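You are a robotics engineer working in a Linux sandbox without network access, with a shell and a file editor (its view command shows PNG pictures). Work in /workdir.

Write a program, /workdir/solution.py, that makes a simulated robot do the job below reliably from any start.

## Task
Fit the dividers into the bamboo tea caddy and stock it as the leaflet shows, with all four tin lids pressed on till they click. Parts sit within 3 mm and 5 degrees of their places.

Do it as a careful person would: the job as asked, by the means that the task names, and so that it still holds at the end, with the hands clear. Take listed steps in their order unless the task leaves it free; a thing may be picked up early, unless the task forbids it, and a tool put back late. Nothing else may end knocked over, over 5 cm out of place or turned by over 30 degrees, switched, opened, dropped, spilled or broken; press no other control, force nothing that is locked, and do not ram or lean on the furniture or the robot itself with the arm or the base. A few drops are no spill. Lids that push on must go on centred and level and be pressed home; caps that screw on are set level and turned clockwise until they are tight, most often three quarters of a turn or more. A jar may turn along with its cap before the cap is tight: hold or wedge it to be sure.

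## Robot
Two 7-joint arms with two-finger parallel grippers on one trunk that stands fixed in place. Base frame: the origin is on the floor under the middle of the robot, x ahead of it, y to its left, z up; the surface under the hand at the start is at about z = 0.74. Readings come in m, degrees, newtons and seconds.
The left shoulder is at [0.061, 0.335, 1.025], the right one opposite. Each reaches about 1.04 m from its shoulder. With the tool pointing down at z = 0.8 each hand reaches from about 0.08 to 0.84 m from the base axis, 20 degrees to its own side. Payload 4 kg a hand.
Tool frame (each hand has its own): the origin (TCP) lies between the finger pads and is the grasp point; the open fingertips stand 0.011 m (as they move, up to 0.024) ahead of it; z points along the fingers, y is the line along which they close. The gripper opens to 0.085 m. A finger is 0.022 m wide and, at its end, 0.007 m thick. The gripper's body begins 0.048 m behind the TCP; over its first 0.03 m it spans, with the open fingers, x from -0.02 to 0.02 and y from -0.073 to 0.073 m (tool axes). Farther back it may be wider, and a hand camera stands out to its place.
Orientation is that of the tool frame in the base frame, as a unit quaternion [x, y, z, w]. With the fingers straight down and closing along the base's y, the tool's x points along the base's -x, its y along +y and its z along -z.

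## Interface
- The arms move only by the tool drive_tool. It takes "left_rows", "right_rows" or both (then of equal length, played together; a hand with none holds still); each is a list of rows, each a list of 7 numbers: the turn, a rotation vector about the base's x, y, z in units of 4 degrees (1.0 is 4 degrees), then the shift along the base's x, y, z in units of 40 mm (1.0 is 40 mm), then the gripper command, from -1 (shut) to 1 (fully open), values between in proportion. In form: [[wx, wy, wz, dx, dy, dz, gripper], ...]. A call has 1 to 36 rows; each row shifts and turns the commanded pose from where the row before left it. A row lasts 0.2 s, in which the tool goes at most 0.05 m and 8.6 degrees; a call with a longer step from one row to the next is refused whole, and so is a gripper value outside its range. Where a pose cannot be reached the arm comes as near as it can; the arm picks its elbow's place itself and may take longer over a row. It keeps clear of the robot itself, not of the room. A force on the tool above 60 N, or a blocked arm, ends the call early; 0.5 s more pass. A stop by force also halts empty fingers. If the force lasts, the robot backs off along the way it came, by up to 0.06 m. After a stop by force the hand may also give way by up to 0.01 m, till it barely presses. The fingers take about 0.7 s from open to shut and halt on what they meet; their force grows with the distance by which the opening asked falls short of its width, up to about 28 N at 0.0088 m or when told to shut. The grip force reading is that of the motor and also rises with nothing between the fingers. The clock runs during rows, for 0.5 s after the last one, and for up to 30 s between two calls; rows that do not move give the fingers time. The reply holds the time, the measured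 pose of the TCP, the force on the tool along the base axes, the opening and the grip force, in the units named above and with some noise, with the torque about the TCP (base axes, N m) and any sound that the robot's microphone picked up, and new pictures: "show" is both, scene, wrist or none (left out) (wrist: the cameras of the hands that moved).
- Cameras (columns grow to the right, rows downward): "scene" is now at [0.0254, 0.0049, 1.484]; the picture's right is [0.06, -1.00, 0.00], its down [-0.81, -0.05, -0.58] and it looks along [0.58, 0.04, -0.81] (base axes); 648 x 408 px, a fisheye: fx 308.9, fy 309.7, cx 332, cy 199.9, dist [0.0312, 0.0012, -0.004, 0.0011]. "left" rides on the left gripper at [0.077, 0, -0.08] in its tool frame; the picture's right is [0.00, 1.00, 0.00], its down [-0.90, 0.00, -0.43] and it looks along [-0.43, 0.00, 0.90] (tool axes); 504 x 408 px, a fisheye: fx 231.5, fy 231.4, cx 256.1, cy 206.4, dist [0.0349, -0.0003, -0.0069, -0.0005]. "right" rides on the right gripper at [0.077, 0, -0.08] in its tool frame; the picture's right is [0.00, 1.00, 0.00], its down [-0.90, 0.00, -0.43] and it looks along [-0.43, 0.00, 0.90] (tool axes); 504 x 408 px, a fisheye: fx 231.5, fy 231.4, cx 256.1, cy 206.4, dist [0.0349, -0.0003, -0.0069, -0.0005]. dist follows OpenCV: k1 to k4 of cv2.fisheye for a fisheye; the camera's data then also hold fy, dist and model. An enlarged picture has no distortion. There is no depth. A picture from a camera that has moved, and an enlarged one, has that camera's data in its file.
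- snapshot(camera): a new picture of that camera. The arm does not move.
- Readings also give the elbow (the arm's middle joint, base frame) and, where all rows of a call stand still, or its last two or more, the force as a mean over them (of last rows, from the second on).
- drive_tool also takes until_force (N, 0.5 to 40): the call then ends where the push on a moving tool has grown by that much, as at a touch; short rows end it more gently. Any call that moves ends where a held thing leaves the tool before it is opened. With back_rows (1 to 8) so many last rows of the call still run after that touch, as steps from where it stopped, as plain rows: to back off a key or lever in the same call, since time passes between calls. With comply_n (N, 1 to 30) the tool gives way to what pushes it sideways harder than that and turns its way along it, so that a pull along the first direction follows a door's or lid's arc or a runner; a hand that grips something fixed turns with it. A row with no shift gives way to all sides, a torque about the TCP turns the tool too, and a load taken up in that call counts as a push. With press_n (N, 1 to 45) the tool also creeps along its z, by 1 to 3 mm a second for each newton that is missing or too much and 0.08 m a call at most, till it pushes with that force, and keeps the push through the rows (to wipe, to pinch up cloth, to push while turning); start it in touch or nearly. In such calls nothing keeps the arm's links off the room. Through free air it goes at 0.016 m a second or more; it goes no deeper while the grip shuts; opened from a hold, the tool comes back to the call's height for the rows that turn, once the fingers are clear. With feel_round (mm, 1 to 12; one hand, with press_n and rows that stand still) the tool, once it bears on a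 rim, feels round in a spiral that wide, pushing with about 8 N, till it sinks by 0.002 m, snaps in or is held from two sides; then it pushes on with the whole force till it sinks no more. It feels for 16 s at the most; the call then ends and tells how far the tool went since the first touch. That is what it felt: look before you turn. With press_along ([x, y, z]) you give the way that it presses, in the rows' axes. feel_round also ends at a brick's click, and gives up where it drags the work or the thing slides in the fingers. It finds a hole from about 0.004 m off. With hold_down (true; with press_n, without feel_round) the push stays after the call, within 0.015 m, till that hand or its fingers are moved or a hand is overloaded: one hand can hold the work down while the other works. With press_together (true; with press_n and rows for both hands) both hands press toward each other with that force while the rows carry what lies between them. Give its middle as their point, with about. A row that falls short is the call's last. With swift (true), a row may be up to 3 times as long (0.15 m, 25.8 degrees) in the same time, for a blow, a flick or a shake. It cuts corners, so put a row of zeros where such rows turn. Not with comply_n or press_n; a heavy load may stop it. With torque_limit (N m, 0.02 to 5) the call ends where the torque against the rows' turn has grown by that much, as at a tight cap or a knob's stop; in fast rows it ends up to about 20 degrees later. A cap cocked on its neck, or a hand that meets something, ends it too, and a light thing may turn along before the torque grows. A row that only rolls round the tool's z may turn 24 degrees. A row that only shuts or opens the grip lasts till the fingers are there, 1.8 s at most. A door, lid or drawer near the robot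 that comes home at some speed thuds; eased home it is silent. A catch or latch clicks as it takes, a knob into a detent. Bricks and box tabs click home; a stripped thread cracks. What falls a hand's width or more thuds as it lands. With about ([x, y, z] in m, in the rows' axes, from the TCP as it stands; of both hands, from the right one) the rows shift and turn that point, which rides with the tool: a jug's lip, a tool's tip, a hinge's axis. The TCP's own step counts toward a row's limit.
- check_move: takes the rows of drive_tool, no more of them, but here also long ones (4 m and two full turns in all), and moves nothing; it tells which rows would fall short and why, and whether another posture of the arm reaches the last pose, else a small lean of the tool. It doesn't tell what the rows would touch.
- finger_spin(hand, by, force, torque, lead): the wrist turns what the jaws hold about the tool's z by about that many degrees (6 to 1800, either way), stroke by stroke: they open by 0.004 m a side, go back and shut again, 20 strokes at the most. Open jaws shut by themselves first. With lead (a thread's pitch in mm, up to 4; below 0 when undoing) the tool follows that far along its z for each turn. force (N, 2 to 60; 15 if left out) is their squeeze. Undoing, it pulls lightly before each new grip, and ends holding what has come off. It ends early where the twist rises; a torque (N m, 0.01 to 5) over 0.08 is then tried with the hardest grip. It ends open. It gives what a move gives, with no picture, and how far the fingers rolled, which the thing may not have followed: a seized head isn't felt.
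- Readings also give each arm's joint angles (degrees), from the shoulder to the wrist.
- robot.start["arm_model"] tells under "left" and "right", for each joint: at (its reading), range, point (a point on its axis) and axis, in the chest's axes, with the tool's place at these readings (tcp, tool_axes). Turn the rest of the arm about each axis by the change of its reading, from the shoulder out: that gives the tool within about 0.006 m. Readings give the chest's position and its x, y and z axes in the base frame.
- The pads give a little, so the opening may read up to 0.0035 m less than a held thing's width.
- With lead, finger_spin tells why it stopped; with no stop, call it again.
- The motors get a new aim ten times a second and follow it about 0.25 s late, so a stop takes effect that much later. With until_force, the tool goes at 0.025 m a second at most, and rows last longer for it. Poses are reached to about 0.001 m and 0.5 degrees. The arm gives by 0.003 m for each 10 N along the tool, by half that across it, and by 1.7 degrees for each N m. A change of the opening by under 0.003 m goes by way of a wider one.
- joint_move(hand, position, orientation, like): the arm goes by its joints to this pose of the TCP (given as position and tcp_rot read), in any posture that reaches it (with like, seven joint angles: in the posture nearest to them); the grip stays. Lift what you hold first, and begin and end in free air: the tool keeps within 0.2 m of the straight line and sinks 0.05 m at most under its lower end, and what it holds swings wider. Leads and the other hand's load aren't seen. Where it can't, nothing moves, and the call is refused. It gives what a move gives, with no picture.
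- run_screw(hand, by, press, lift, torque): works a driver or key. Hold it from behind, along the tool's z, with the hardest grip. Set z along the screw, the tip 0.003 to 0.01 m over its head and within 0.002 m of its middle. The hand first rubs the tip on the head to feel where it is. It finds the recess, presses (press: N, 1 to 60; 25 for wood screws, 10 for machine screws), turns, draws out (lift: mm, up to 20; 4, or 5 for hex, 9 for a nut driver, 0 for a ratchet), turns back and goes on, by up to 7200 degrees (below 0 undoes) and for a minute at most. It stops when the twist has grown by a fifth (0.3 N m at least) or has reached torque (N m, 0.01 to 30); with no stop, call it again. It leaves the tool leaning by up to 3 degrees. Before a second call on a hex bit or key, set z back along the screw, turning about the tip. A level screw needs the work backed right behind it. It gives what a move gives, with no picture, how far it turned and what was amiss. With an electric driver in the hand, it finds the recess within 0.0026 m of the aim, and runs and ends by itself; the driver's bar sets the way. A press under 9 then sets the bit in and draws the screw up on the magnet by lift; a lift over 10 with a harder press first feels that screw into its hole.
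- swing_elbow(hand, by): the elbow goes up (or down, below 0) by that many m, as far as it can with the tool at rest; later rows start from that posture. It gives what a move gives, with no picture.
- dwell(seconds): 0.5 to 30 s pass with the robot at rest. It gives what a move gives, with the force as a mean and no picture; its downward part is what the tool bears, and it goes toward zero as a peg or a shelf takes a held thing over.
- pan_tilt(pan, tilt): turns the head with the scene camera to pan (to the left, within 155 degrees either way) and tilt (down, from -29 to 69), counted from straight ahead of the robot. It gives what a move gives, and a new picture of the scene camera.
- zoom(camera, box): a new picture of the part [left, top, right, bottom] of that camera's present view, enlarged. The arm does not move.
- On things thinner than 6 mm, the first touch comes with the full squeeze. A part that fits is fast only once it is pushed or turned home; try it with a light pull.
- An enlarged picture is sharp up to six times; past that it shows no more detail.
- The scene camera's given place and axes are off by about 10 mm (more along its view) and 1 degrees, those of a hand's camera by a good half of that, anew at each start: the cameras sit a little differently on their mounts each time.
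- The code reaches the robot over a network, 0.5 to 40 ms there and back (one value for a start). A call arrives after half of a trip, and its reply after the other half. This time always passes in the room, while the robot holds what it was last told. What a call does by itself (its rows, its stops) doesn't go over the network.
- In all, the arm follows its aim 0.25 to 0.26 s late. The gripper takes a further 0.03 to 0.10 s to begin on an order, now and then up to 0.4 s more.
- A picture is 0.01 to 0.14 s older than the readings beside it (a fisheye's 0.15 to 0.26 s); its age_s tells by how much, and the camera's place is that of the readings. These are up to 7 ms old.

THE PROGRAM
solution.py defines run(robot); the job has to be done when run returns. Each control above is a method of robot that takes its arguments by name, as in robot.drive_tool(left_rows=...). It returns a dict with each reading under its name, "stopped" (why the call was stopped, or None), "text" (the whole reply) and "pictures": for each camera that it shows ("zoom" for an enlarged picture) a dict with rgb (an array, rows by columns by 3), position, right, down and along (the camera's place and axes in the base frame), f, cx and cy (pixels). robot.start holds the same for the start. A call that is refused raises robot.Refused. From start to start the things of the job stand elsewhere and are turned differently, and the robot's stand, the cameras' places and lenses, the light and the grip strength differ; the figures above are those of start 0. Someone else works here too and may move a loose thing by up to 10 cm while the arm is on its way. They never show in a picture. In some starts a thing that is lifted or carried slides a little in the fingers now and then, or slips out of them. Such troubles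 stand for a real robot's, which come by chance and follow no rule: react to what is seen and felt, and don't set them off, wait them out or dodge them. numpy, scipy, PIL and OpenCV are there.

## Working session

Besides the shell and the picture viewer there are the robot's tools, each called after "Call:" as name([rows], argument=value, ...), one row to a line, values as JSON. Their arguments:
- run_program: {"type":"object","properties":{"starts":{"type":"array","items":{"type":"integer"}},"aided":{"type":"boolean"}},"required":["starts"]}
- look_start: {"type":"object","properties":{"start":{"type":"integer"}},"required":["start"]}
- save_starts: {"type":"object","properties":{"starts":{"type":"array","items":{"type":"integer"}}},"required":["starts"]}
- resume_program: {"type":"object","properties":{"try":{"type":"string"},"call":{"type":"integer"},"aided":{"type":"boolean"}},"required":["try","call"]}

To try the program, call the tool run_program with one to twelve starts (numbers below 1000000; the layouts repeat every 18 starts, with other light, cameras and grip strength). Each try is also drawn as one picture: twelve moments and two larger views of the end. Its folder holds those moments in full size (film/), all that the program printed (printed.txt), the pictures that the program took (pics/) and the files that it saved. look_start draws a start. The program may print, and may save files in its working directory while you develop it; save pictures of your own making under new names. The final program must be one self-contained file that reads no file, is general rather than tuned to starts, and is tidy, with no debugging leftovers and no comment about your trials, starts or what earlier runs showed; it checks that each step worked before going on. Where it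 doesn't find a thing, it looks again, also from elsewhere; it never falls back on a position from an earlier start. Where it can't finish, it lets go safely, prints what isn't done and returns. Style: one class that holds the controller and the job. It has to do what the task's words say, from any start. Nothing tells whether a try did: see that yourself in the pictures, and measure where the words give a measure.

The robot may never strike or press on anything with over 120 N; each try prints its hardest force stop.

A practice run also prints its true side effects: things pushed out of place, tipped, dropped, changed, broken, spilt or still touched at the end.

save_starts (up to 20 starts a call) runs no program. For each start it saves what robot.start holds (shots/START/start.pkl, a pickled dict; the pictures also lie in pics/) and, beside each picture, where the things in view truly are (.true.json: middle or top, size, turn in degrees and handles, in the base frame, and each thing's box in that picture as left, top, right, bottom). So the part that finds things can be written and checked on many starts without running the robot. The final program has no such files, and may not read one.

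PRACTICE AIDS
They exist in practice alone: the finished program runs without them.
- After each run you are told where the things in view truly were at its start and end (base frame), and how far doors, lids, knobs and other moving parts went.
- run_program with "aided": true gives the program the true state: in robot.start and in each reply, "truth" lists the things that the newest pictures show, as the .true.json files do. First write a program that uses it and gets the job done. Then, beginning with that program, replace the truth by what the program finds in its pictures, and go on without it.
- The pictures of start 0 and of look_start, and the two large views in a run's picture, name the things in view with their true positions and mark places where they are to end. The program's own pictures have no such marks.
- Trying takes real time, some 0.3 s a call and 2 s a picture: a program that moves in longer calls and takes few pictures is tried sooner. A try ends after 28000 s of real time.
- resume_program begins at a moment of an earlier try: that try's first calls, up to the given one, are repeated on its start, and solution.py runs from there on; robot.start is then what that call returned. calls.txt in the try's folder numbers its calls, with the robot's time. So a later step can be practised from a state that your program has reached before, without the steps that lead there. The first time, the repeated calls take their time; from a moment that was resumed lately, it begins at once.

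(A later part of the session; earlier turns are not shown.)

```bash
cd /workdir && tail -60 runs/016_start2/dev.txt | cut -c1-220; ls runs/016_start2 | head -20; ls runs/016_start2/film
```

```text
    look #226 right land [-0.1 0.5 -0.8 | 0.3 0.1 0.1]
      fit orange tin q=0.68 n=160 d=[-2.0 -0.4 -0.5 | 0.0 0.0 0.0]
    look #228 right land [0.6 0.0 0.0 | 0.3 0.1 0.1]
      fit orange tin q=0.59 n=159 d=[-0.2 -0.4 0.1 | 0.0 0.0 0.0]
  picked 0.0564 38.4 [-0.2, 0.7, 0.3]
    look #235 right land [-0.8 0.7 -1.0 | 0.0 0.0 0.1]
    look #236 left land [0.7 -1.0 -0.2 | -0.0 -0.1 0.3]
      fit caddy+ q=0.68 n=799 d=[-0.3 -0.4 0.2 | -0.0 -0.0 0.0]
      fit caddy+ q=0.71 n=943 d=[-0.6 1.4 0.6 | 0.2 -0.1 0.1]
      fit orange tin q=0.56 n=263 d=[-0.2 -0.1 -0.4 | -0.0 0.1 -0.0]
      fit orange tin q=0.56 n=263 d=[-0.3 -0.1 -0.4 | -0.0 0.1 -0.0]
      fit orange tin q=0.56 n=263 d=[-0.2 -0.1 -0.4 | -0.0 0.1 -0.0]
      fit orange tin q=0.56 n=263 d=[-0.3 -0.1 -0.4 | -0.0 0.1 -0.0]
    held [-0.2 -0.1 -0.4 | -0.0 0.1 -0.0] TRUE-err [-0.1 -0.6 -0.8] yaw 0.0 tilt 0 caddy TRUE-err [ 0.2  0.4 -1.2] yaw 0.2 tilt 0 
    look #238 right land [-0.9 1.0 0.1 | 0.1 0.1 -0.0]
    look #239 left land [0.7 -1.0 -0.2 | -0.0 0.0 0.3]
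      fit caddy+ q=0.67 n=804 d=[0.4 0.3 -0.0 | 0.1 -0.1 0.0]
      fit caddy+ q=0.68 n=799 d=[-0.9 1.0 0.6 | 0.1 -0.0 0.1]
      fit orange tin q=0.58 n=256 d=[-0.2 -0.5 -0.5 | 0.0 -0.0 0.1]
      fit orange tin q=0.58 n=256 d=[-0.2 -0.5 -0.6 | 0.0 -0.0 0.1]
      fit orange tin q=0.58 n=256 d=[0.0 -0.4 -0.2 | -0.0 -0.1 0.1]
      fit orange tin q=0.58 n=256 d=[0.0 -0.4 -0.2 | -0.0 -0.1 0.1]
    held [-0.2 -0.5 -0.6 | -0.0 0.0 0.0] TRUE-err [ 0.3 -0.8 -1.6] yaw 0.0 tilt 0 caddy TRUE-err [ 0.6  0.  -1.3] yaw 0.3 tilt 0 
     #242 t=511.8 drive_tool {'until_force': 4} ([0.6632, 0.019, 0.8171], [0.4, 0.7, -0.6], 0.0564) stopped in row 10 (right hand): touch 
    settle 0 [-0.1 -0.1  0.2]
    look #246 right land [-0.8 1.0 -0.1 | -0.0 -0.1 0.1]
      fit caddy+ q=0.70 n=972 d=[-0.2 -0.2 -0.1 | -0.0 -0.0 -0.0]
      fit orange tin q=0.89 n=144 d=[-0.2 0.2 0.0 | -0.0 0.3 -0.2]
  misfit orange tin 0.5 [0.5 -0.1 0.0 | 150.0 0.0 0.0] TRUE-err [ 0.2 -0.8 -1.4] yaw 0.0 tilt 0
== pink tin #246 t=516.9 real 705 cpu 89
  pick pink tin right cost 1.9 room 0.02 from [ 0.498 -0.282  0.81   0.     0.   ] (0.0) to [ 0.67  -0.046  0.813 79.244  0.   ] (1.9) 
    look #249 right land [0.2 0.0 0.3 | 0.1 -0.0 0.3]
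      fit pink tin q=0.70 n=167 d=[-2.0 0.4 0.3 | 0.0 0.0 0.0]
    look #251 right land [-0.3 0.7 -1.0 | 0.1 -0.0 0.3]
      fit pink tin q=0.61 n=167 d=[-0.4 -0.8 -0.8 | 0.0 0.0 0.0]
  picked 0.0569 41.7 [-0.1, -0.2, 0.5]
     #255 t=535.6 drive_tool {} ([0.4956, -0.2819, 0.9114], [0.2, 0.9, 0.7], 0.0468) stopped in row 8 (right hand): the held thing left the tool 
  !! Trying again: the pink tin slipped out of the fingers.
    look #257 right land [-0.3 -0.3 -0.7 | -0.0 0.0 -0.0]
      search pink tin 0.50 [363.6 -416.1 740.8 | 0.0 0.0 0.0]
    look #260 left land [-0.9 0.4 0.3 | -0.1 -0.1 0.2]
    look #262 left land [-0.9 -1.0 0.2 | -0.1 -0.1 0.2]
    look #264 left land [-1.0 -0.4 1.0 | -0.1 0.0 0.3]
    look #266 left land [0.0 -0.1 0.4 | -0.1 0.0 0.3]
    look #270 right land [0.3 0.9 -0.7 | 0.2 0.2 0.1]
    look #272 right land [-1.0 0.8 -1.0 | 0.2 0.2 0.1]
    look #274 right land [1.0 0.8 -0.2 | 0.2 0.2 0.1]
    look #276 right land [0.7 0.6 0.1 | 0.2 0.2 0.1]
      search pink tin 0.50 [790.0 -498.0 740.8 | 0.0 0.0 0.0]
    look #280 left land [0.4 0.5 0.1 | 0.2 -0.1 -0.3]
    look #282 left land [-0.8 0.2 -0.5 | 0.3 -0.2 -0.2]
    look #284 left land [0.6 -0.7 0.2 | 0.2 -0.1 -0.3]
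    look #286 left land [0.5 0.8 0.6 | 0.2 -0.0 -0.2]
    look #289 right land [1.0 -0.4 -1.0 | -0.1 -0.2 -0.1]
    look #291 right land [0.8 -0.0 0.5 | -0.1 -0.2 -0.1]
    look #293 right land [-0.1 0.4 1.0 | 0.3 -0.3 0.1]
    look #295 right land [-0.1 -0.2 0.9 | 0.3 -0.3 0.1]
      search pink tin 0.51 [312.0 746.0 740.8 | 0.0 0.0 0.0]
  !! Stopped: the pink tin is not to be seen standing anywhere. Not done: pink tin, lid, lid, lid, lid, red packet, green packet, yellow packet, purple packet, stirrer pot, the last check
END t=630.8 real 788 cpu 94
calls.txt
dev.txt
film
film.png
pics
printed.txt
solution.py
state0045.pkl
state0070.pkl
state0096.pkl
state0122.pkl
state0168.pkl
state0192.pkl
state0223.pkl
state0246.pkl
view0005.pkl
view0007.pkl
view0009.pkl
view0011.pkl
view0013.pkl
00_0s.png
01_19s.png
02_46s.png
03_76s.png
04_107s.png
05_162s.png
06_212s.png
07_265s.png
08_328s.png
09_410s.png
10_513s.png
11_631s.png
```

```bash
cd /workdir && tail -90 runs/016_start0/dev.txt | cut -c1-200
```

```text
      fit long divider q=0.70 n=461 d=[1.9 -0.9 -2.2 | 0.3 -0.1 0.7]
      fit long divider q=0.70 n=461 d=[2.0 -0.9 -2.2 | 0.3 -0.1 0.7]
    held [1.9 -0.9 -2.2 | 0.3 -0.1 0.7] TRUE-err [-0.8 -0.3  0.4] yaw -0.2 tilt 0 caddy TRUE-err [-0.2  0.6 -0.9] yaw -0.2 tilt 0 SLID
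    look #82 left land [0.1 -0.4 -0.1 | 0.0 -0.1 0.1]
    look #83 right land [0.6 0.4 0.3 | 0.3 -0.2 0.4]
      fit caddy+ q=0.87 n=210 d=[-0.2 -0.5 0.1 | -0.0 -0.1 -0.0]
      fit caddy+ q=0.85 n=349 d=[-0.7 1.2 0.4 | -0.2 -0.0 0.0]
      fit long divider q=0.71 n=462 d=[0.7 -0.6 -2.3 | 0.2 -0.2 0.6]
      fit long divider q=0.70 n=462 d=[1.8 -0.7 -2.1 | 0.3 0.0 0.6]
      fit long divider q=0.70 n=462 d=[-0.1 0.3 -0.0 | 0.1 0.2 0.0]
      fit long divider q=0.70 n=462 d=[-0.1 0.3 -0.1 | 0.1 0.2 0.0]
    held [0.7 -0.6 -2.3 | 0.2 -0.2 0.6] TRUE-err [-1.3  1.2 -0.2] yaw -0.2 tilt 0 caddy TRUE-err [-0.7  0.8 -0.8] yaw -0.2 tilt 0 
     #89 t=214.9 drive_tool {'until_force': 8} ([0.619, 0.1834, 0.7966], [0.0, 0.3, 0.7], 0.0048) stopped in row 7 (left hand): touch 
    look #93 left land [0.4 -0.4 0.1 | 0.0 0.1 -0.0]
      fit caddy+ q=0.86 n=349 d=[0.1 0.4 0.0 | -0.0 -0.0 -0.0]
      fit long divider q=0.69 n=226 d=[0.5 0.1 -1.0 | 0.0 -0.1 -0.0]
  misfit long divider 0.7 [0.7 0.2 0.0 | 0.0 0.0 0.0] TRUE-err [-0.6  0.5 -0.8] yaw 0.8 tilt 0
== short divider #93 t=220.6 real 422 cpu 83
  pick short divider left cost 0.3 room 0.02 from [ 0.607  0.506  0.788 -1.125  0.   ] (0.2) to [ 0.644  0.252  0.794 -1.178  0.   ] (0.1) 
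    look #96 left land [0.1 0.4 -0.3 | 0.0 0.2 0.0]
      search short divider 0.77 [646.5 354.0 741.4 | 170.9 0.0 0.0]
      fit short divider q=0.50 n=215 d=[2.5 -1.6 -3.8 | 7.8 0.0 0.0]
  !! Trying again: something has been moved.
  pick short divider left cost 0.0 room 0.02 from [ 0.559  0.507  0.788 -1.125  0.   ] (0.0) to [ 0.596  0.253  0.794 -1.178  0.   ] (0.0) 
    look #98 left land [0.3 0.6 -0.1 | 0.0 0.2 0.0]
      search short divider 0.90 [586.3 543.9 741.4 | 0.0 0.0 0.0]
      fit short divider q=0.75 n=215 d=[-2.8 1.6 0.2 | -1.2 0.0 0.0]
  !! Trying again: something has been moved.
  pick short divider left cost 0.1 room 0.02 from [ 0.559  0.507  0.788 -1.125  0.   ] (0.1) to [ 0.596  0.253  0.794 -1.178  0.   ] (0.0) 
    look #100 left land [0.3 0.5 -0.2 | 0.0 0.2 0.0]
      fit short divider q=0.85 n=110 d=[-0.1 0.8 0.9 | -0.1 0.0 0.0]
    look #102 left land [-0.7 -0.0 -0.7 | 0.0 0.2 0.0]
      fit short divider q=0.77 n=110 d=[-0.2 -0.5 0.5 | -0.0 0.0 0.0]
  picked 0.0048 25.0 [-0.1, 0.6, 0.5]
    look #109 left land [0.1 -0.2 -0.8 | 0.0 -0.0 0.0]
    look #110 right land [0.8 -0.5 -0.0 | -0.1 -0.2 0.2]
      fit caddy+ q=0.79 n=597 d=[0.3 0.7 -0.4 | 0.1 0.0 0.0]
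      fit caddy+ q=0.82 n=611 d=[-0.1 -0.2 0.6 | -0.3 0.1 -0.0]
      fit short divider q=0.57 n=290 d=[-0.6 -0.5 0.5 | 0.2 0.2 0.3]
      fit short divider q=0.57 n=290 d=[-0.6 -0.5 0.5 | 0.2 0.2 0.3]
      fit short divider q=0.57 n=290 d=[-0.6 -0.5 0.5 | 0.2 0.2 0.3]
      fit short divider q=0.57 n=290 d=[-0.6 -0.5 0.5 | 0.2 0.2 0.3]
    held [-0.6 -0.5 0.5 | 0.2 0.2 0.3] TRUE-err [-0.7 -0.6 -0.9] yaw 0.0 tilt 0 caddy TRUE-err [ 0.5  0.4 -1.2] yaw -0.1 tilt 0 
    look #112 left land [-0.4 -0.1 -0.2 | 0.1 0.2 0.0]
    look #113 right land [0.8 -0.5 -0.0 | -0.1 -0.2 0.2]
      fit caddy+ q=0.80 n=528 d=[0.4 -0.3 -0.1 | 0.0 0.0 -0.0]
      fit caddy+ q=0.80 n=453 d=[-0.4 0.0 0.2 | -0.2 0.0 -0.0]
      fit short divider q=0.61 n=278 d=[-0.5 -0.4 0.6 | 0.1 -0.3 0.4]
      fit short divider q=0.61 n=278 d=[-0.5 -0.4 0.6 | 0.1 -0.3 0.4]
      fit short divider q=0.61 n=278 d=[0.2 0.1 0.1 | -0.0 -0.4 0.2]
      fit short divider q=0.61 n=278 d=[0.2 0.1 0.1 | -0.0 -0.4 0.2]
    held [-0.5 -0.4 0.6 | 0.2 -0.2 0.5] TRUE-err [-1.2 -1.  -0.3] yaw 0.0 tilt 0 caddy TRUE-err [ 0.2 -0.  -1.2] yaw -0.1 tilt 0 
     #119 t=271.1 drive_tool {'until_force': 8} ([0.5973, 0.2525, 0.7927], [0.7, 0.6, -0.5], 0.0048) stopped in row 7 (left hand): touch 
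    look #123 left land [0.4 -0.5 -0.8 | -0.1 0.0 0.0]
      fit caddy+ q=0.79 n=608 d=[-0.4 0.8 -0.1 | -0.1 0.0 -0.0]
      fit short divider q=0.68 n=104 d=[1.0 0.2 -1.4 | 0.2 -0.1 -0.0]
  misfit short divider 0.6 [0.6 -0.1 0.0 | 0.2 0.0 0.0] TRUE-err [-0.4 -0.2 -1.3] yaw 0.1 tilt 0
== short divider #123 t=277.0 real 478 cpu 86
  pick short divider left cost 0.0 room 0.02 from [ 0.56   0.546  0.788 -1.2    0.   ] (0.0) to [ 0.595  0.183  0.793 -1.189  0.   ] (0.0) 
    look #126 left land [-0.6 0.2 -0.1 | -0.2 -0.0 0.0]
      fit short divider q=0.83 n=110 d=[0.7 -0.3 0.5 | 0.0 0.0 0.0]
    look #128 left land [0.2 0.0 -0.1 | -0.2 -0.0 0.0]
      fit short divider q=0.77 n=110 d=[-0.4 -0.4 1.1 | -0.0 0.0 0.0]
  picked 0.0048 25.1 [-0.3, 0.1, 0.4]
    look #135 left land [-0.7 -0.2 -0.3 | -0.2 -0.0 0.0]
    look #136 right land [1.0 -0.1 -0.1 | -0.2 -0.1 -0.0]
      fit caddy+ q=0.77 n=694 d=[-0.1 -0.6 0.2 | 0.0 0.0 0.0]
      fit caddy+ q=0.79 n=703 d=[-0.5 0.1 0.4 | -0.3 0.1 -0.1]
      fit short divider q=0.61 n=290 d=[-0.5 -0.4 0.5 | 0.3 -0.1 0.3]
      fit short divider q=0.61 n=290 d=[-0.5 -0.4 0.5 | 0.3 -0.1 0.3]
      fit short divider q=0.61 n=290 d=[-0.5 -0.4 0.5 | 0.3 -0.1 0.3]
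      fit short divider q=0.61 n=290 d=[-0.5 -0.4 0.5 | 0.3 -0.1 0.3]
    held [-0.5 -0.4 0.5 | 0.3 -0.1 0.3] TRUE-err [-0.8 -0.9 -0.5] yaw -0.1 tilt 0 caddy TRUE-err [ 0.3  0.6 -1.2] yaw 0.8 tilt 0 
    look #138 left land [0.1 0.8 -0.8 | 0.1 -0.0 0.0]
    look #139 right land [1.1 -0.1 -0.0 | -0.2 -0.1 -0.0]
      fit caddy+ q=0.80 n=666 d=[0.4 -0.0 0.5 | -0.0 0.1 0.0]
      fit caddy+ q=0.82 n=460 d=[-0.8 0.1 -0.0 | -0.2 0.1 -0.0]
      fit short divider q=0.59 n=278 d=[-0.1 -0.6 0.8 | 0.3 -0.5 0.5]
      fit short divider q=0.59 n=278 d=[-0.1 -0.6 0.8 | 0.3 -0.6 0.5]
      fit short divider q=0.60 n=278 d=[0.3 -0.1 0.3 | 0.1 -0.5 0.3]
      fit short divider q=0.60 n=278 d=[0.3 -0.1 0.3 | 0.1 -0.5 0.3]
    held [-0.1 -0.5 0.8 | 0.3 -0.5 0.6] TRUE-err [-0.8 -0.2 -0.6] yaw -0.0 tilt 0 caddy TRUE-err [ 0.3  0.1 -0.7] yaw 0.8 tilt 0 
     #145 t=322.6 drive_tool {'until_force': 8} ([0.5954, 0.1839, 0.7925], [-1.1, 0.6, 0.3], 0.0049) stopped in row 7 (left hand): touch 
    look #149 left land [-0.0 0.3 -0.4 | -0.0 0.0 0.2]
      fit caddy+ q=0.75 n=708 d=[-0.4 0.3 -0.2 | 0.0 0.0 -0.0]
      fit short divider q=0.66 n=104 d=[0.5 0.2 -1.5 | -0.0 -0.1 -0.0]
  misfit short divider 0.5 [0.5 0.1 0.0 | -0.1 0.0 0.0] TRUE-err [-0.3  0.  -0.9] yaw 0.7 tilt 0
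== short divider #149 t=328.5 real 528 cpu 87
  !! Stopped: there is no way to bring the short divider. Not done: short divider, black tin, blue tin, orange tin, pink tin, lid, lid, lid, lid, red packet, green packet, yellow packet, purple packet
END t=340.7 real 537 cpu 87
```

```bash
cd /workdir && python3 dev/show.py 016_start2 249,251,257,270,276,295 1.2 nowire && cp tmp/a.png tmp/b.png; python3 dev/show.py 016_start0 96,98,100,123,149,126 1.2; head -100 runs/016_start0/dev.txt | grep -v "look\|  fit" | cut -c1-200
```

```text
      search caddy 0.87 [624.0 188.0 740.0 | 88.3 0.0 0.0]
calib left [0.8 1.5 8.1 | -1.6 0.1 -0.1] [618.9 182.9 739.2 | -91.1 0.0 0.0]
calib right [3.2 -3.4 1.2 | 0.3 -0.3 0.9] [619.5 183.2 739.4 | -91.4 0.0 0.0]
calib scene [4.0 -2.1 5.6 | -0.2 0.0 -0.4] [619.5 183.2 739.4 | -91.4 0.0 0.0]
      search leaflet 0.81 [802.0 206.0 739.4 | 8.0 0.0 0.0]
      search red packet 0.91 [810.0 -116.0 741.4 | 0.0 0.0 0.0]
      search green packet 0.80 [682.0 -256.0 741.4 | 0.0 0.0 0.0]
      search yellow packet 0.89 [550.0 682.0 741.4 | 77.5 0.0 0.0]
      search purple packet 0.87 [652.0 -176.0 741.4 | 4.6 0.0 0.0]
      search black tin 0.73 [480.0 -346.0 741.4 | 0.0 0.0 0.0]
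      search blue tin 0.81 [676.0 -366.0 741.4 | 0.0 0.0 0.0]
      search orange tin 0.87 [558.0 -134.0 741.4 | 0.0 0.0 0.0]
      search pink tin 0.86 [434.0 24.0 741.4 | 0.0 0.0 0.0]
      search lid 0.85 [458.0 516.0 741.4 | 0.0 0.0 0.0]
      search lid 0.85 [798.0 -274.0 741.4 | 0.0 0.0 0.0]
      search lid 0.84 [476.0 110.0 741.4 | 0.0 0.0 0.0]
      search lid 0.84 [564.0 -370.0 741.4 | 0.0 0.0 0.0]
      search stirrer pot 0.64 [690.0 512.0 741.4 | 0.0 0.0 0.0]
      search long divider 0.91 [584.0 583.0 741.4 | 178.0 0.0 0.0]
      search short divider 0.87 [584.0 508.0 741.4 | 0.0 0.0 0.0]
      search short divider 0.87 [584.0 469.0 741.4 | 0.0 0.0 0.0]
      search short divider 0.83 [983.0 742.0 741.4 | 177.0 0.0 0.0]
   caddy [619.5 183.2 739.4 | -91.4 0.0 0.0] TRUE-err [ 0.8  0.7 -0.6] yaw -0.4 tilt 0
   leaflet [802.9 208.6 739.4 | 7.4 0.0 0.0] 
   red packet [811.1 -115.9 740.1 | 1.3 0.0 0.0] TRUE-err [1.1 1.1 0.6] yaw 0.3 tilt 0
   green packet [681.7 -256.0 743.4 | 0.4 0.0 0.0] TRUE-err [ 1.7  1.  -0.1] yaw 0.4 tilt 0
   yellow packet [548.8 682.0 742.2 | 77.0 0.0 0.0] TRUE-err [-3.2 -1.   2.7] yaw 1.0 tilt 0
   purple packet [654.0 -176.3 743.9 | 5.1 0.0 0.0] TRUE-err [2.  0.7 0.4] yaw 0.1 tilt 0
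   black tin [481.3 -345.1 739.6 | 0.0 0.0 0.0] TRUE-err [ 2.3 -0.1 -0.4] yaw 0.0 tilt 0
   blue tin [675.6 -365.5 740.6 | 0.0 0.0 0.0] TRUE-err [1.6 0.5 0.6] yaw 0.0 tilt 0
   orange tin [558.8 -134.9 744.6 | 0.0 0.0 0.0] TRUE-err [1.8 0.1 0.6] yaw 0.0 tilt 0
   pink tin [432.6 23.9 739.3 | 0.0 0.0 0.0] TRUE-err [ 0.6 -0.1 -0.7] yaw 0.0 tilt 0
   lid [457.4 515.4 743.9 | 0.0 0.0 0.0] TRUE-err [-339.6  791.4    3.4] yaw 0.0 tilt 0
   lid [799.4 -273.6 739.8 | 0.0 0.0 0.0] TRUE-err [ 2.4  2.4 -0.7] yaw 0.0 tilt 0
   lid [474.1 109.4 740.0 | 0.0 0.0 0.0] TRUE-err [-88.9 479.4  -0.5] yaw 0.0 tilt 0
   lid [565.3 -370.0 740.4 | 0.0 0.0 0.0] TRUE-err [ 2.3  0.  -0.1] yaw 0.0 tilt 0
   stirrer pot [692.5 513.0 743.3 | 0.0 0.0 0.0] TRUE-err [-1.5  1.  -0.7] yaw 0.0 tilt 0
   long divider [584.0 584.3 742.3 | 178.7 0.0 0.0] TRUE-err [-1.   1.3 -1.7] yaw 0.7 tilt 0
   short divider [582.5 508.4 742.9 | -1.2 0.0 0.0] TRUE-err [-0.5  1.4 -1.1] yaw 0.8 tilt 0
   short divider [581.5 469.0 744.1 | -1.6 0.0 0.0] TRUE-err [-0.5 -0.   0.1] yaw 0.4 tilt 0
   short divider [976.5 741.8 739.9 | 179.2 0.0 0.0] TRUE-err [392.5 196.8  -4.1] yaw 1.2 tilt 0
== long divider #46 t=109.2 real 326 cpu 79
  pick yellow packet left cost 0.0 room 0.02 from [ 0.549  0.682  0.849 76.991  0.   ] (0.0) to [ 0.464  0.232  0.846 -1.388  0.   ] (0.0) ASIDE
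      search short divider 0.79 [593.5 546.4 741.4 | 6.1 0.0 0.0]
  !! Trying again: something has been moved.
  pick yellow packet left cost 0.1 room 0.02 from [ 0.549  0.682  0.849 76.991  0.   ] (0.0) to [ 0.464  0.232  0.846 -1.388  0.   ] (0.0) ASIDE
  picked 0.0552 15.6 [-0.8, -0.3, 2.7]
    held [-0.7 -0.3 -1.1 | 0.1 0.2 0.4] TRUE-err [-0.1 -1.1 -0.4] yaw -0.1 tilt 0 caddy TRUE-err [ 0.8  0.7 -0.6] yaw -0.4 tilt 0 
     #62 t=168.7 drive_tool {} ([0.4639, 0.2331, 0.9006], [-0.1, -0.1, -0.5], 0.0493) stopped in row 11 (left hand): the held thing left the tool {'heard': 'thud'}
  !! Trying again: the yellow packet slipped out of the fingers.
  pick long divider left cost 0.2 room 0.02 from [ 0.584  0.584  0.789 -1.331  0.   ] (0.1) to [  0.619   0.183   0.794 -91.388   0.   ] (0.1) 
      search short divider 0.92 [581.1 508.6 741.4 | 0.0 0.0 0.0]
  !! Trying again: something has been moved.
  pick long divider left cost 0.1 room 0.02 from [ 0.584  0.584  0.789 -1.331  0.   ] (0.0) to [  0.619   0.183   0.794 -91.388   0.   ] (0.1) 
  picked 0.0048 25.8 [0.7, 0.2, 0.3]
```

View /workdir/tmp/b.png

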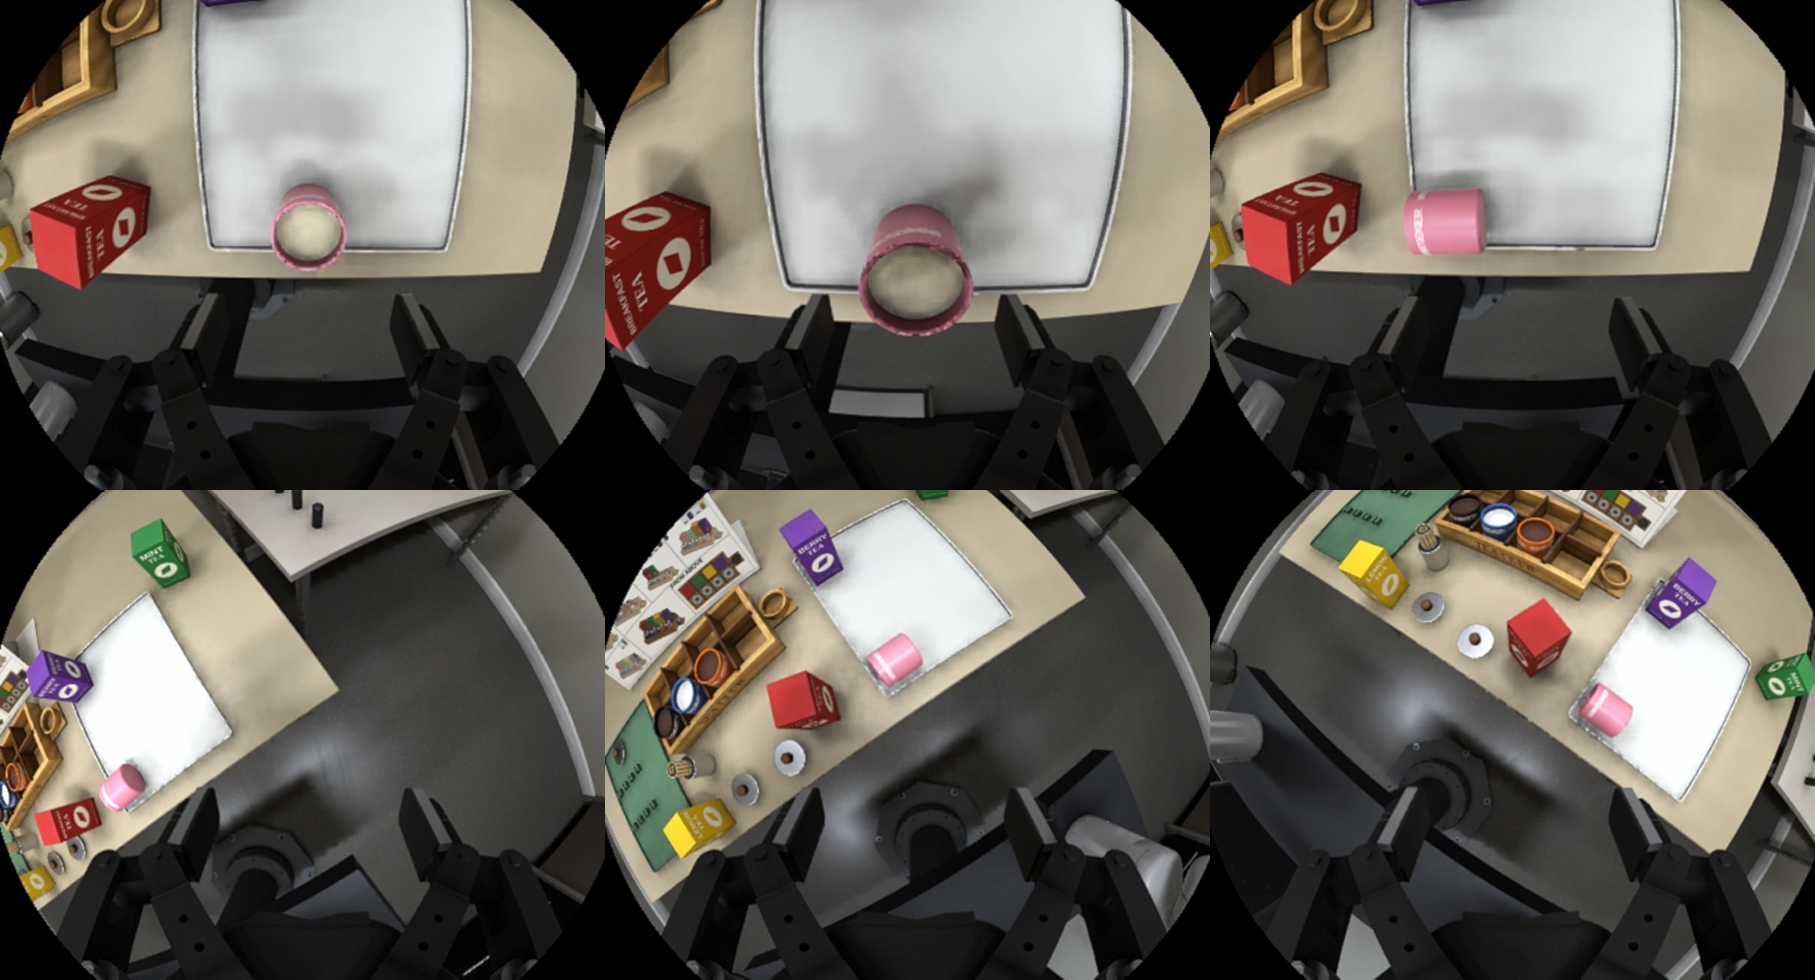

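View /workdir/tmp/a.png

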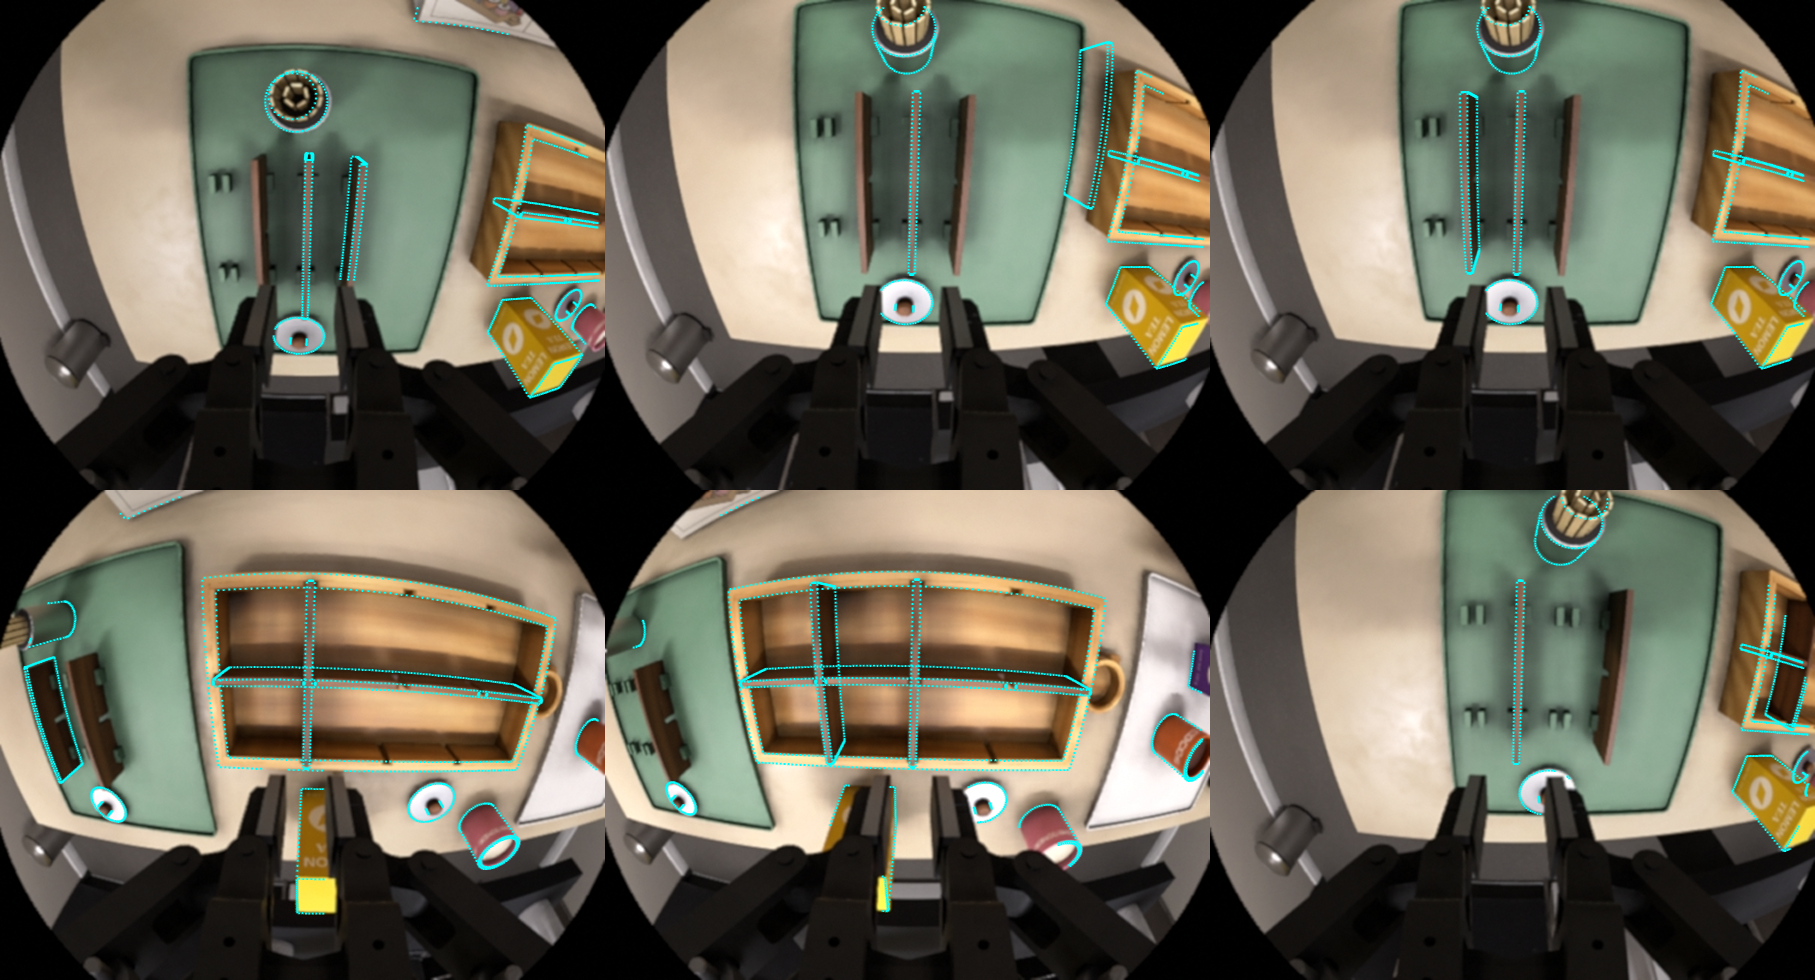

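```bash
cd /workdir; grep -H -B6 "left the tool" runs/*/dev.txt | grep "pick \|left the" | cut -c1-250; for s in 17 6; do grep -A14 "== review" runs/016_start$s/dev.txt | grep -v "  fit" | cut -c1-200 | head -50; done
```

```text
runs/013_start13/dev.txt-  pick short divider left cost 0.0 room 0.02 from [0.529 0.349 0.79  0.387 0.   ] (0.0) to [ 0.546  0.101  0.794 -1.347  0.   ] (0.0)
runs/013_start13/dev.txt:     #78 t=201.7 drive_tool {} ([0.5292, 0.3515, 0.8943], [-0.4, -1.2, 1.8], 0.0) stopped in row 8 (left hand): the held thing left the tool {'stopped in row 8 (left hand)': 'the held thing left the tool; the commanded pose i
runs/013_start13/dev.txt:  RECOVER RuntimeError('the left hand was stopped on its way: stopped in row 8 (left hand): the held thing left the tool; the commanded pose is now the measured one')
runs/015_start13/dev.txt-  pick stirrer pot right cost 0.0 room 0.02 from [ 0.41   0.184  0.804 60.     0.   ] (0.0) to [ 0.574 -0.143  0.812 72.931  0.   ] (0.0)
runs/015_start13/dev.txt:     #682 t=1334.1 drive_tool {} ([0.4095, 0.1874, 0.9246], [0.4, -1.3, 1.3], 0.0305) stopped in row 9 (right hand): the held thing left the tool 
runs/015_start13/dev.txt:     #738 t=1441.6 drive_tool {} ([0.4109, 0.1883, 0.95], [0.1, 0.2, 0.2], 0.0303) stopped in row 17 (right hand): the held thing left the tool {'heard': 'thud'}
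runs/016_start0/dev.txt:     #62 t=168.7 drive_tool {} ([0.4639, 0.2331, 0.9006], [-0.1, -0.1, -0.5], 0.0493) stopped in row 11 (left hand): the held thing left the tool {'heard': 'thud'}
runs/016_start1/dev.txt-  pick lid left cost 1.3 room 0.02 from [ 0.709  0.545  0.777 15.    10.   ] (0.0) to [  0.647   0.087   0.84  -21.74   10.   ] (1.0) 
runs/016_start1/dev.txt:     #311 t=630.1 drive_tool {} ([0.6695, 0.2457, 0.9195], [-1.0, -4.3, 0.3], 0.008) stopped in row 12 (left hand): the held thing left the tool {'heard': 'thud'}
runs/016_start2/dev.txt-  pick pink tin right cost 1.9 room 0.02 from [ 0.498 -0.282  0.81   0.     0.   ] (0.0) to [ 0.67  -0.046  0.813 79.244  0.   ] (1.9) 
runs/016_start2/dev.txt:     #255 t=535.6 drive_tool {} ([0.4956, -0.2819, 0.9114], [0.2, 0.9, 0.7], 0.0468) stopped in row 8 (right hand): the held thing left the tool 
== review #497 t=1034.9 real 1136 cpu 97
    look #501 left land [-1.0 1.0 -0.1 | 0.2 0.1 0.0]
    look #503 left land [0.3 0.8 0.5 | 0.1 0.4 -0.1]
    look #505 left land [0.3 -0.1 0.4 | -0.0 0.3 -0.0]
     #506 t=1058.4 drive_tool {} ([0.6719, 0.1217, 0.9604], [0.6, -0.1, 0.1], 0.0682)  {'left hand out of reach, approached as far as the arm can': 'row 7 (row 7: joint 7 at its end (1 is at the shoul
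  !! Trying again: the left hand fell short.
== review #506 t=1058.4 real 1151 cpu 98
    look #508 left land [0.4 0.5 0.4 | 0.2 0.1 0.0]
    look #510 left land [0.0 -0.2 -0.3 | 0.2 0.0 -0.0]
    look #512 left land [-0.9 -0.1 -0.4 | 0.1 -0.0 -0.1]
     #513 t=1072.6 drive_tool {} ([0.6714, 0.1203, 0.9598], [-0.7, 0.1, 0.3], 0.0682)  {'left hand out of reach, approached as far as the arm can': 'row 7 (row 7: joint 7 at its end (1 is at the shoul
  !! Trying again: the left hand fell short.
== review #513 t=1072.6 real 1162 cpu 98
    look #515 left land [0.5 0.4 -0.1 | 0.3 0.0 -0.3]
    look #517 left land [-0.2 0.7 -0.5 | 0.0 0.0 -0.3]
    look #519 left land [-0.1 0.6 0.3 | -0.2 0.1 -0.4]
     #520 t=1087.0 drive_tool {} ([0.6729, 0.122, 0.9593], [0.8, 0.4, 0.6], 0.0682)  {'left hand out of reach, approached as far as the arm can': 'row 7 (row 7: joint 7 at its end (1 is at the shoulde
  !! Trying again: the left hand fell short.
== review #520 t=1087.0 real 1173 cpu 98
    look #522 left land [1.0 1.0 0.4 | 0.1 0.2 -0.2]
    look #524 left land [1.0 -0.1 -0.3 | -0.1 0.1 0.1]
    look #526 left land [-0.6 -0.2 0.3 | -0.1 0.2 -0.4]
     #527 t=1101.6 drive_tool {} ([0.6719, 0.1205, 0.9593], [0.7, 0.0, -0.3], 0.0682)  {'left hand out of reach, approached as far as the arm can': 'row 8 (row 8: joint 7 at its end (1 is at the shoul
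  !! Trying again: the left hand fell short.
  !! Stopped: 4 tries failed. Not done: the last check
END t=1121.5 real 1194 cpu 98
== review #502 t=1015.0 real 1104 cpu 96
    look #505 left land [0.5 1.0 0.6 | 0.1 -0.4 0.2]
    look #507 left land [-0.1 0.3 1.0 | -0.1 -0.2 0.3]
    look #509 left land [-0.1 0.2 -0.4 | 0.0 -0.2 0.1]
    look #511 left land [1.0 -0.9 -0.9 | 0.0 -0.5 0.1]
    look #513 left land [0.4 -0.7 -0.1 | -0.1 -0.3 0.3]
  misfit red packet 1.5 [0.3 -1.5 0.0 | -89.9 0.0 0.0] TRUE-err [ 1.2 -0.4 -0.1] yaw -0.2 tilt 0
  misfit green packet 0.9 [-0.9 -0.4 0.0 | 0.2 0.0 0.0] TRUE-err [ 0.6  0.  -0.1] yaw -0.1 tilt 0
  misfit yellow packet 1.1 [-1.1 0.0 0.0 | 179.7 0.0 0.0] TRUE-err [ 0.1 -0.4 -0.1] yaw -0.6 tilt 0
--
== review #513 t=1038.6 real 1132 cpu 97
    look #516 left land [0.3 -0.5 -0.0 | -0.2 -0.1 0.2]
    look #518 left land [-0.1 0.0 -0.6 | 0.1 -0.0 0.3]
    look #520 left land [-0.1 1.0 -0.7 | -0.2 -0.1 0.4]
    look #522 left land [0.8 0.4 0.7 | 0.0 -0.3 -0.0]
    look #524 left land [-0.1 -0.4 0.7 | 0.2 -0.1 0.3]
  misfit red packet 1.4 [0.3 -1.4 0.0 | -89.8 0.0 0.0] TRUE-err [ 1.  -0.4 -0.3] yaw -0.1 tilt 0
  misfit green packet 1.0 [-0.9 0.2 0.0 | 0.2 0.0 0.0] TRUE-err [ 0.1 -0.3 -0.3] yaw -0.1 tilt 0
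  misfit yellow packet 1.3 [-1.3 -0.2 0.0 | 179.8 0.0 0.0] TRUE-err [ 0.3 -0.3 -0.3] yaw -0.5 tilt 0
--
== review #524 t=1062.4 real 1151 cpu 97
     #525 t=1069.1 drive_tool {} ([0.547, 0.0583, 0.9375], [0.5, 0.0, 0.8], 0.052)  {'left hand out of reach, approached as far as the arm can': 'row 24 (row 24: joint 7 at its end (1 is at the should
  !! Trying again: the left hand fell short.
== review #526 t=1070.0 real 1156 cpu 97
     #527 t=1070.9 drive_tool {} ([0.5437, 0.0595, 0.9378], [0.3, -0.4, -0.7], 0.052)  {'left hand out of reach, approached as far as the arm can': 'row 2 (row 2: joint 6, 7 at its end (1 is at the sh
  !! Trying again: the left hand fell short.
  !! Stopped: 4 tries failed. Not done: the last check
END t=1089.5 real 1166 cpu 97
```

```bash
cd /workdir && tail -25 runs/016_start17/calls.txt | cut -c1-260; cat runs/016_start2/printed.txt | cut -c1-300; sed -n 250,258p runs/016_start2/calls.txt | cut -c1-300
```

```text
505 1056.1 s snapshot
506 1058.4 s drive_tool
507 1064.2 s drive_tool
508 1064.2 s snapshot
509 1067.7 s drive_tool
510 1067.7 s snapshot
511 1070.7 s drive_tool
512 1070.7 s snapshot
513 1072.6 s drive_tool
514 1078.3 s drive_tool
515 1078.4 s snapshot
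516 1081.9 s drive_tool
517 1081.9 s snapshot
518 1084.8 s drive_tool
519 1084.9 s snapshot
520 1087.0 s drive_tool
521 1092.7 s drive_tool
522 1092.7 s snapshot
523 1096.2 s drive_tool
524 1096.2 s snapshot
525 1099.2 s drive_tool
526 1099.2 s snapshot
527 1101.6 s drive_tool
528 1107.5 s drive_tool
529 1121.5 s joint_move
Trying again: the blue tin is no longer under the hand.
Trying again: something has been moved.
Trying again: the pink tin slipped out of the fingers.
Stopped: the pink tin is not to be seen standing anywhere. Not done: pink tin, lid, lid, lid, lid, red packet, green packet, yellow packet, purple packet, stirrer pot, the last check
250 528.8 s drive_tool
251 528.8 s snapshot
252 530.5 s drive_tool
253 532.2 s drive_tool
254 533.5 s drive_tool
255 535.6 s drive_tool
256 537.3 s drive_tool
257 537.3 s snapshot
258 541.7 s drive_tool
```

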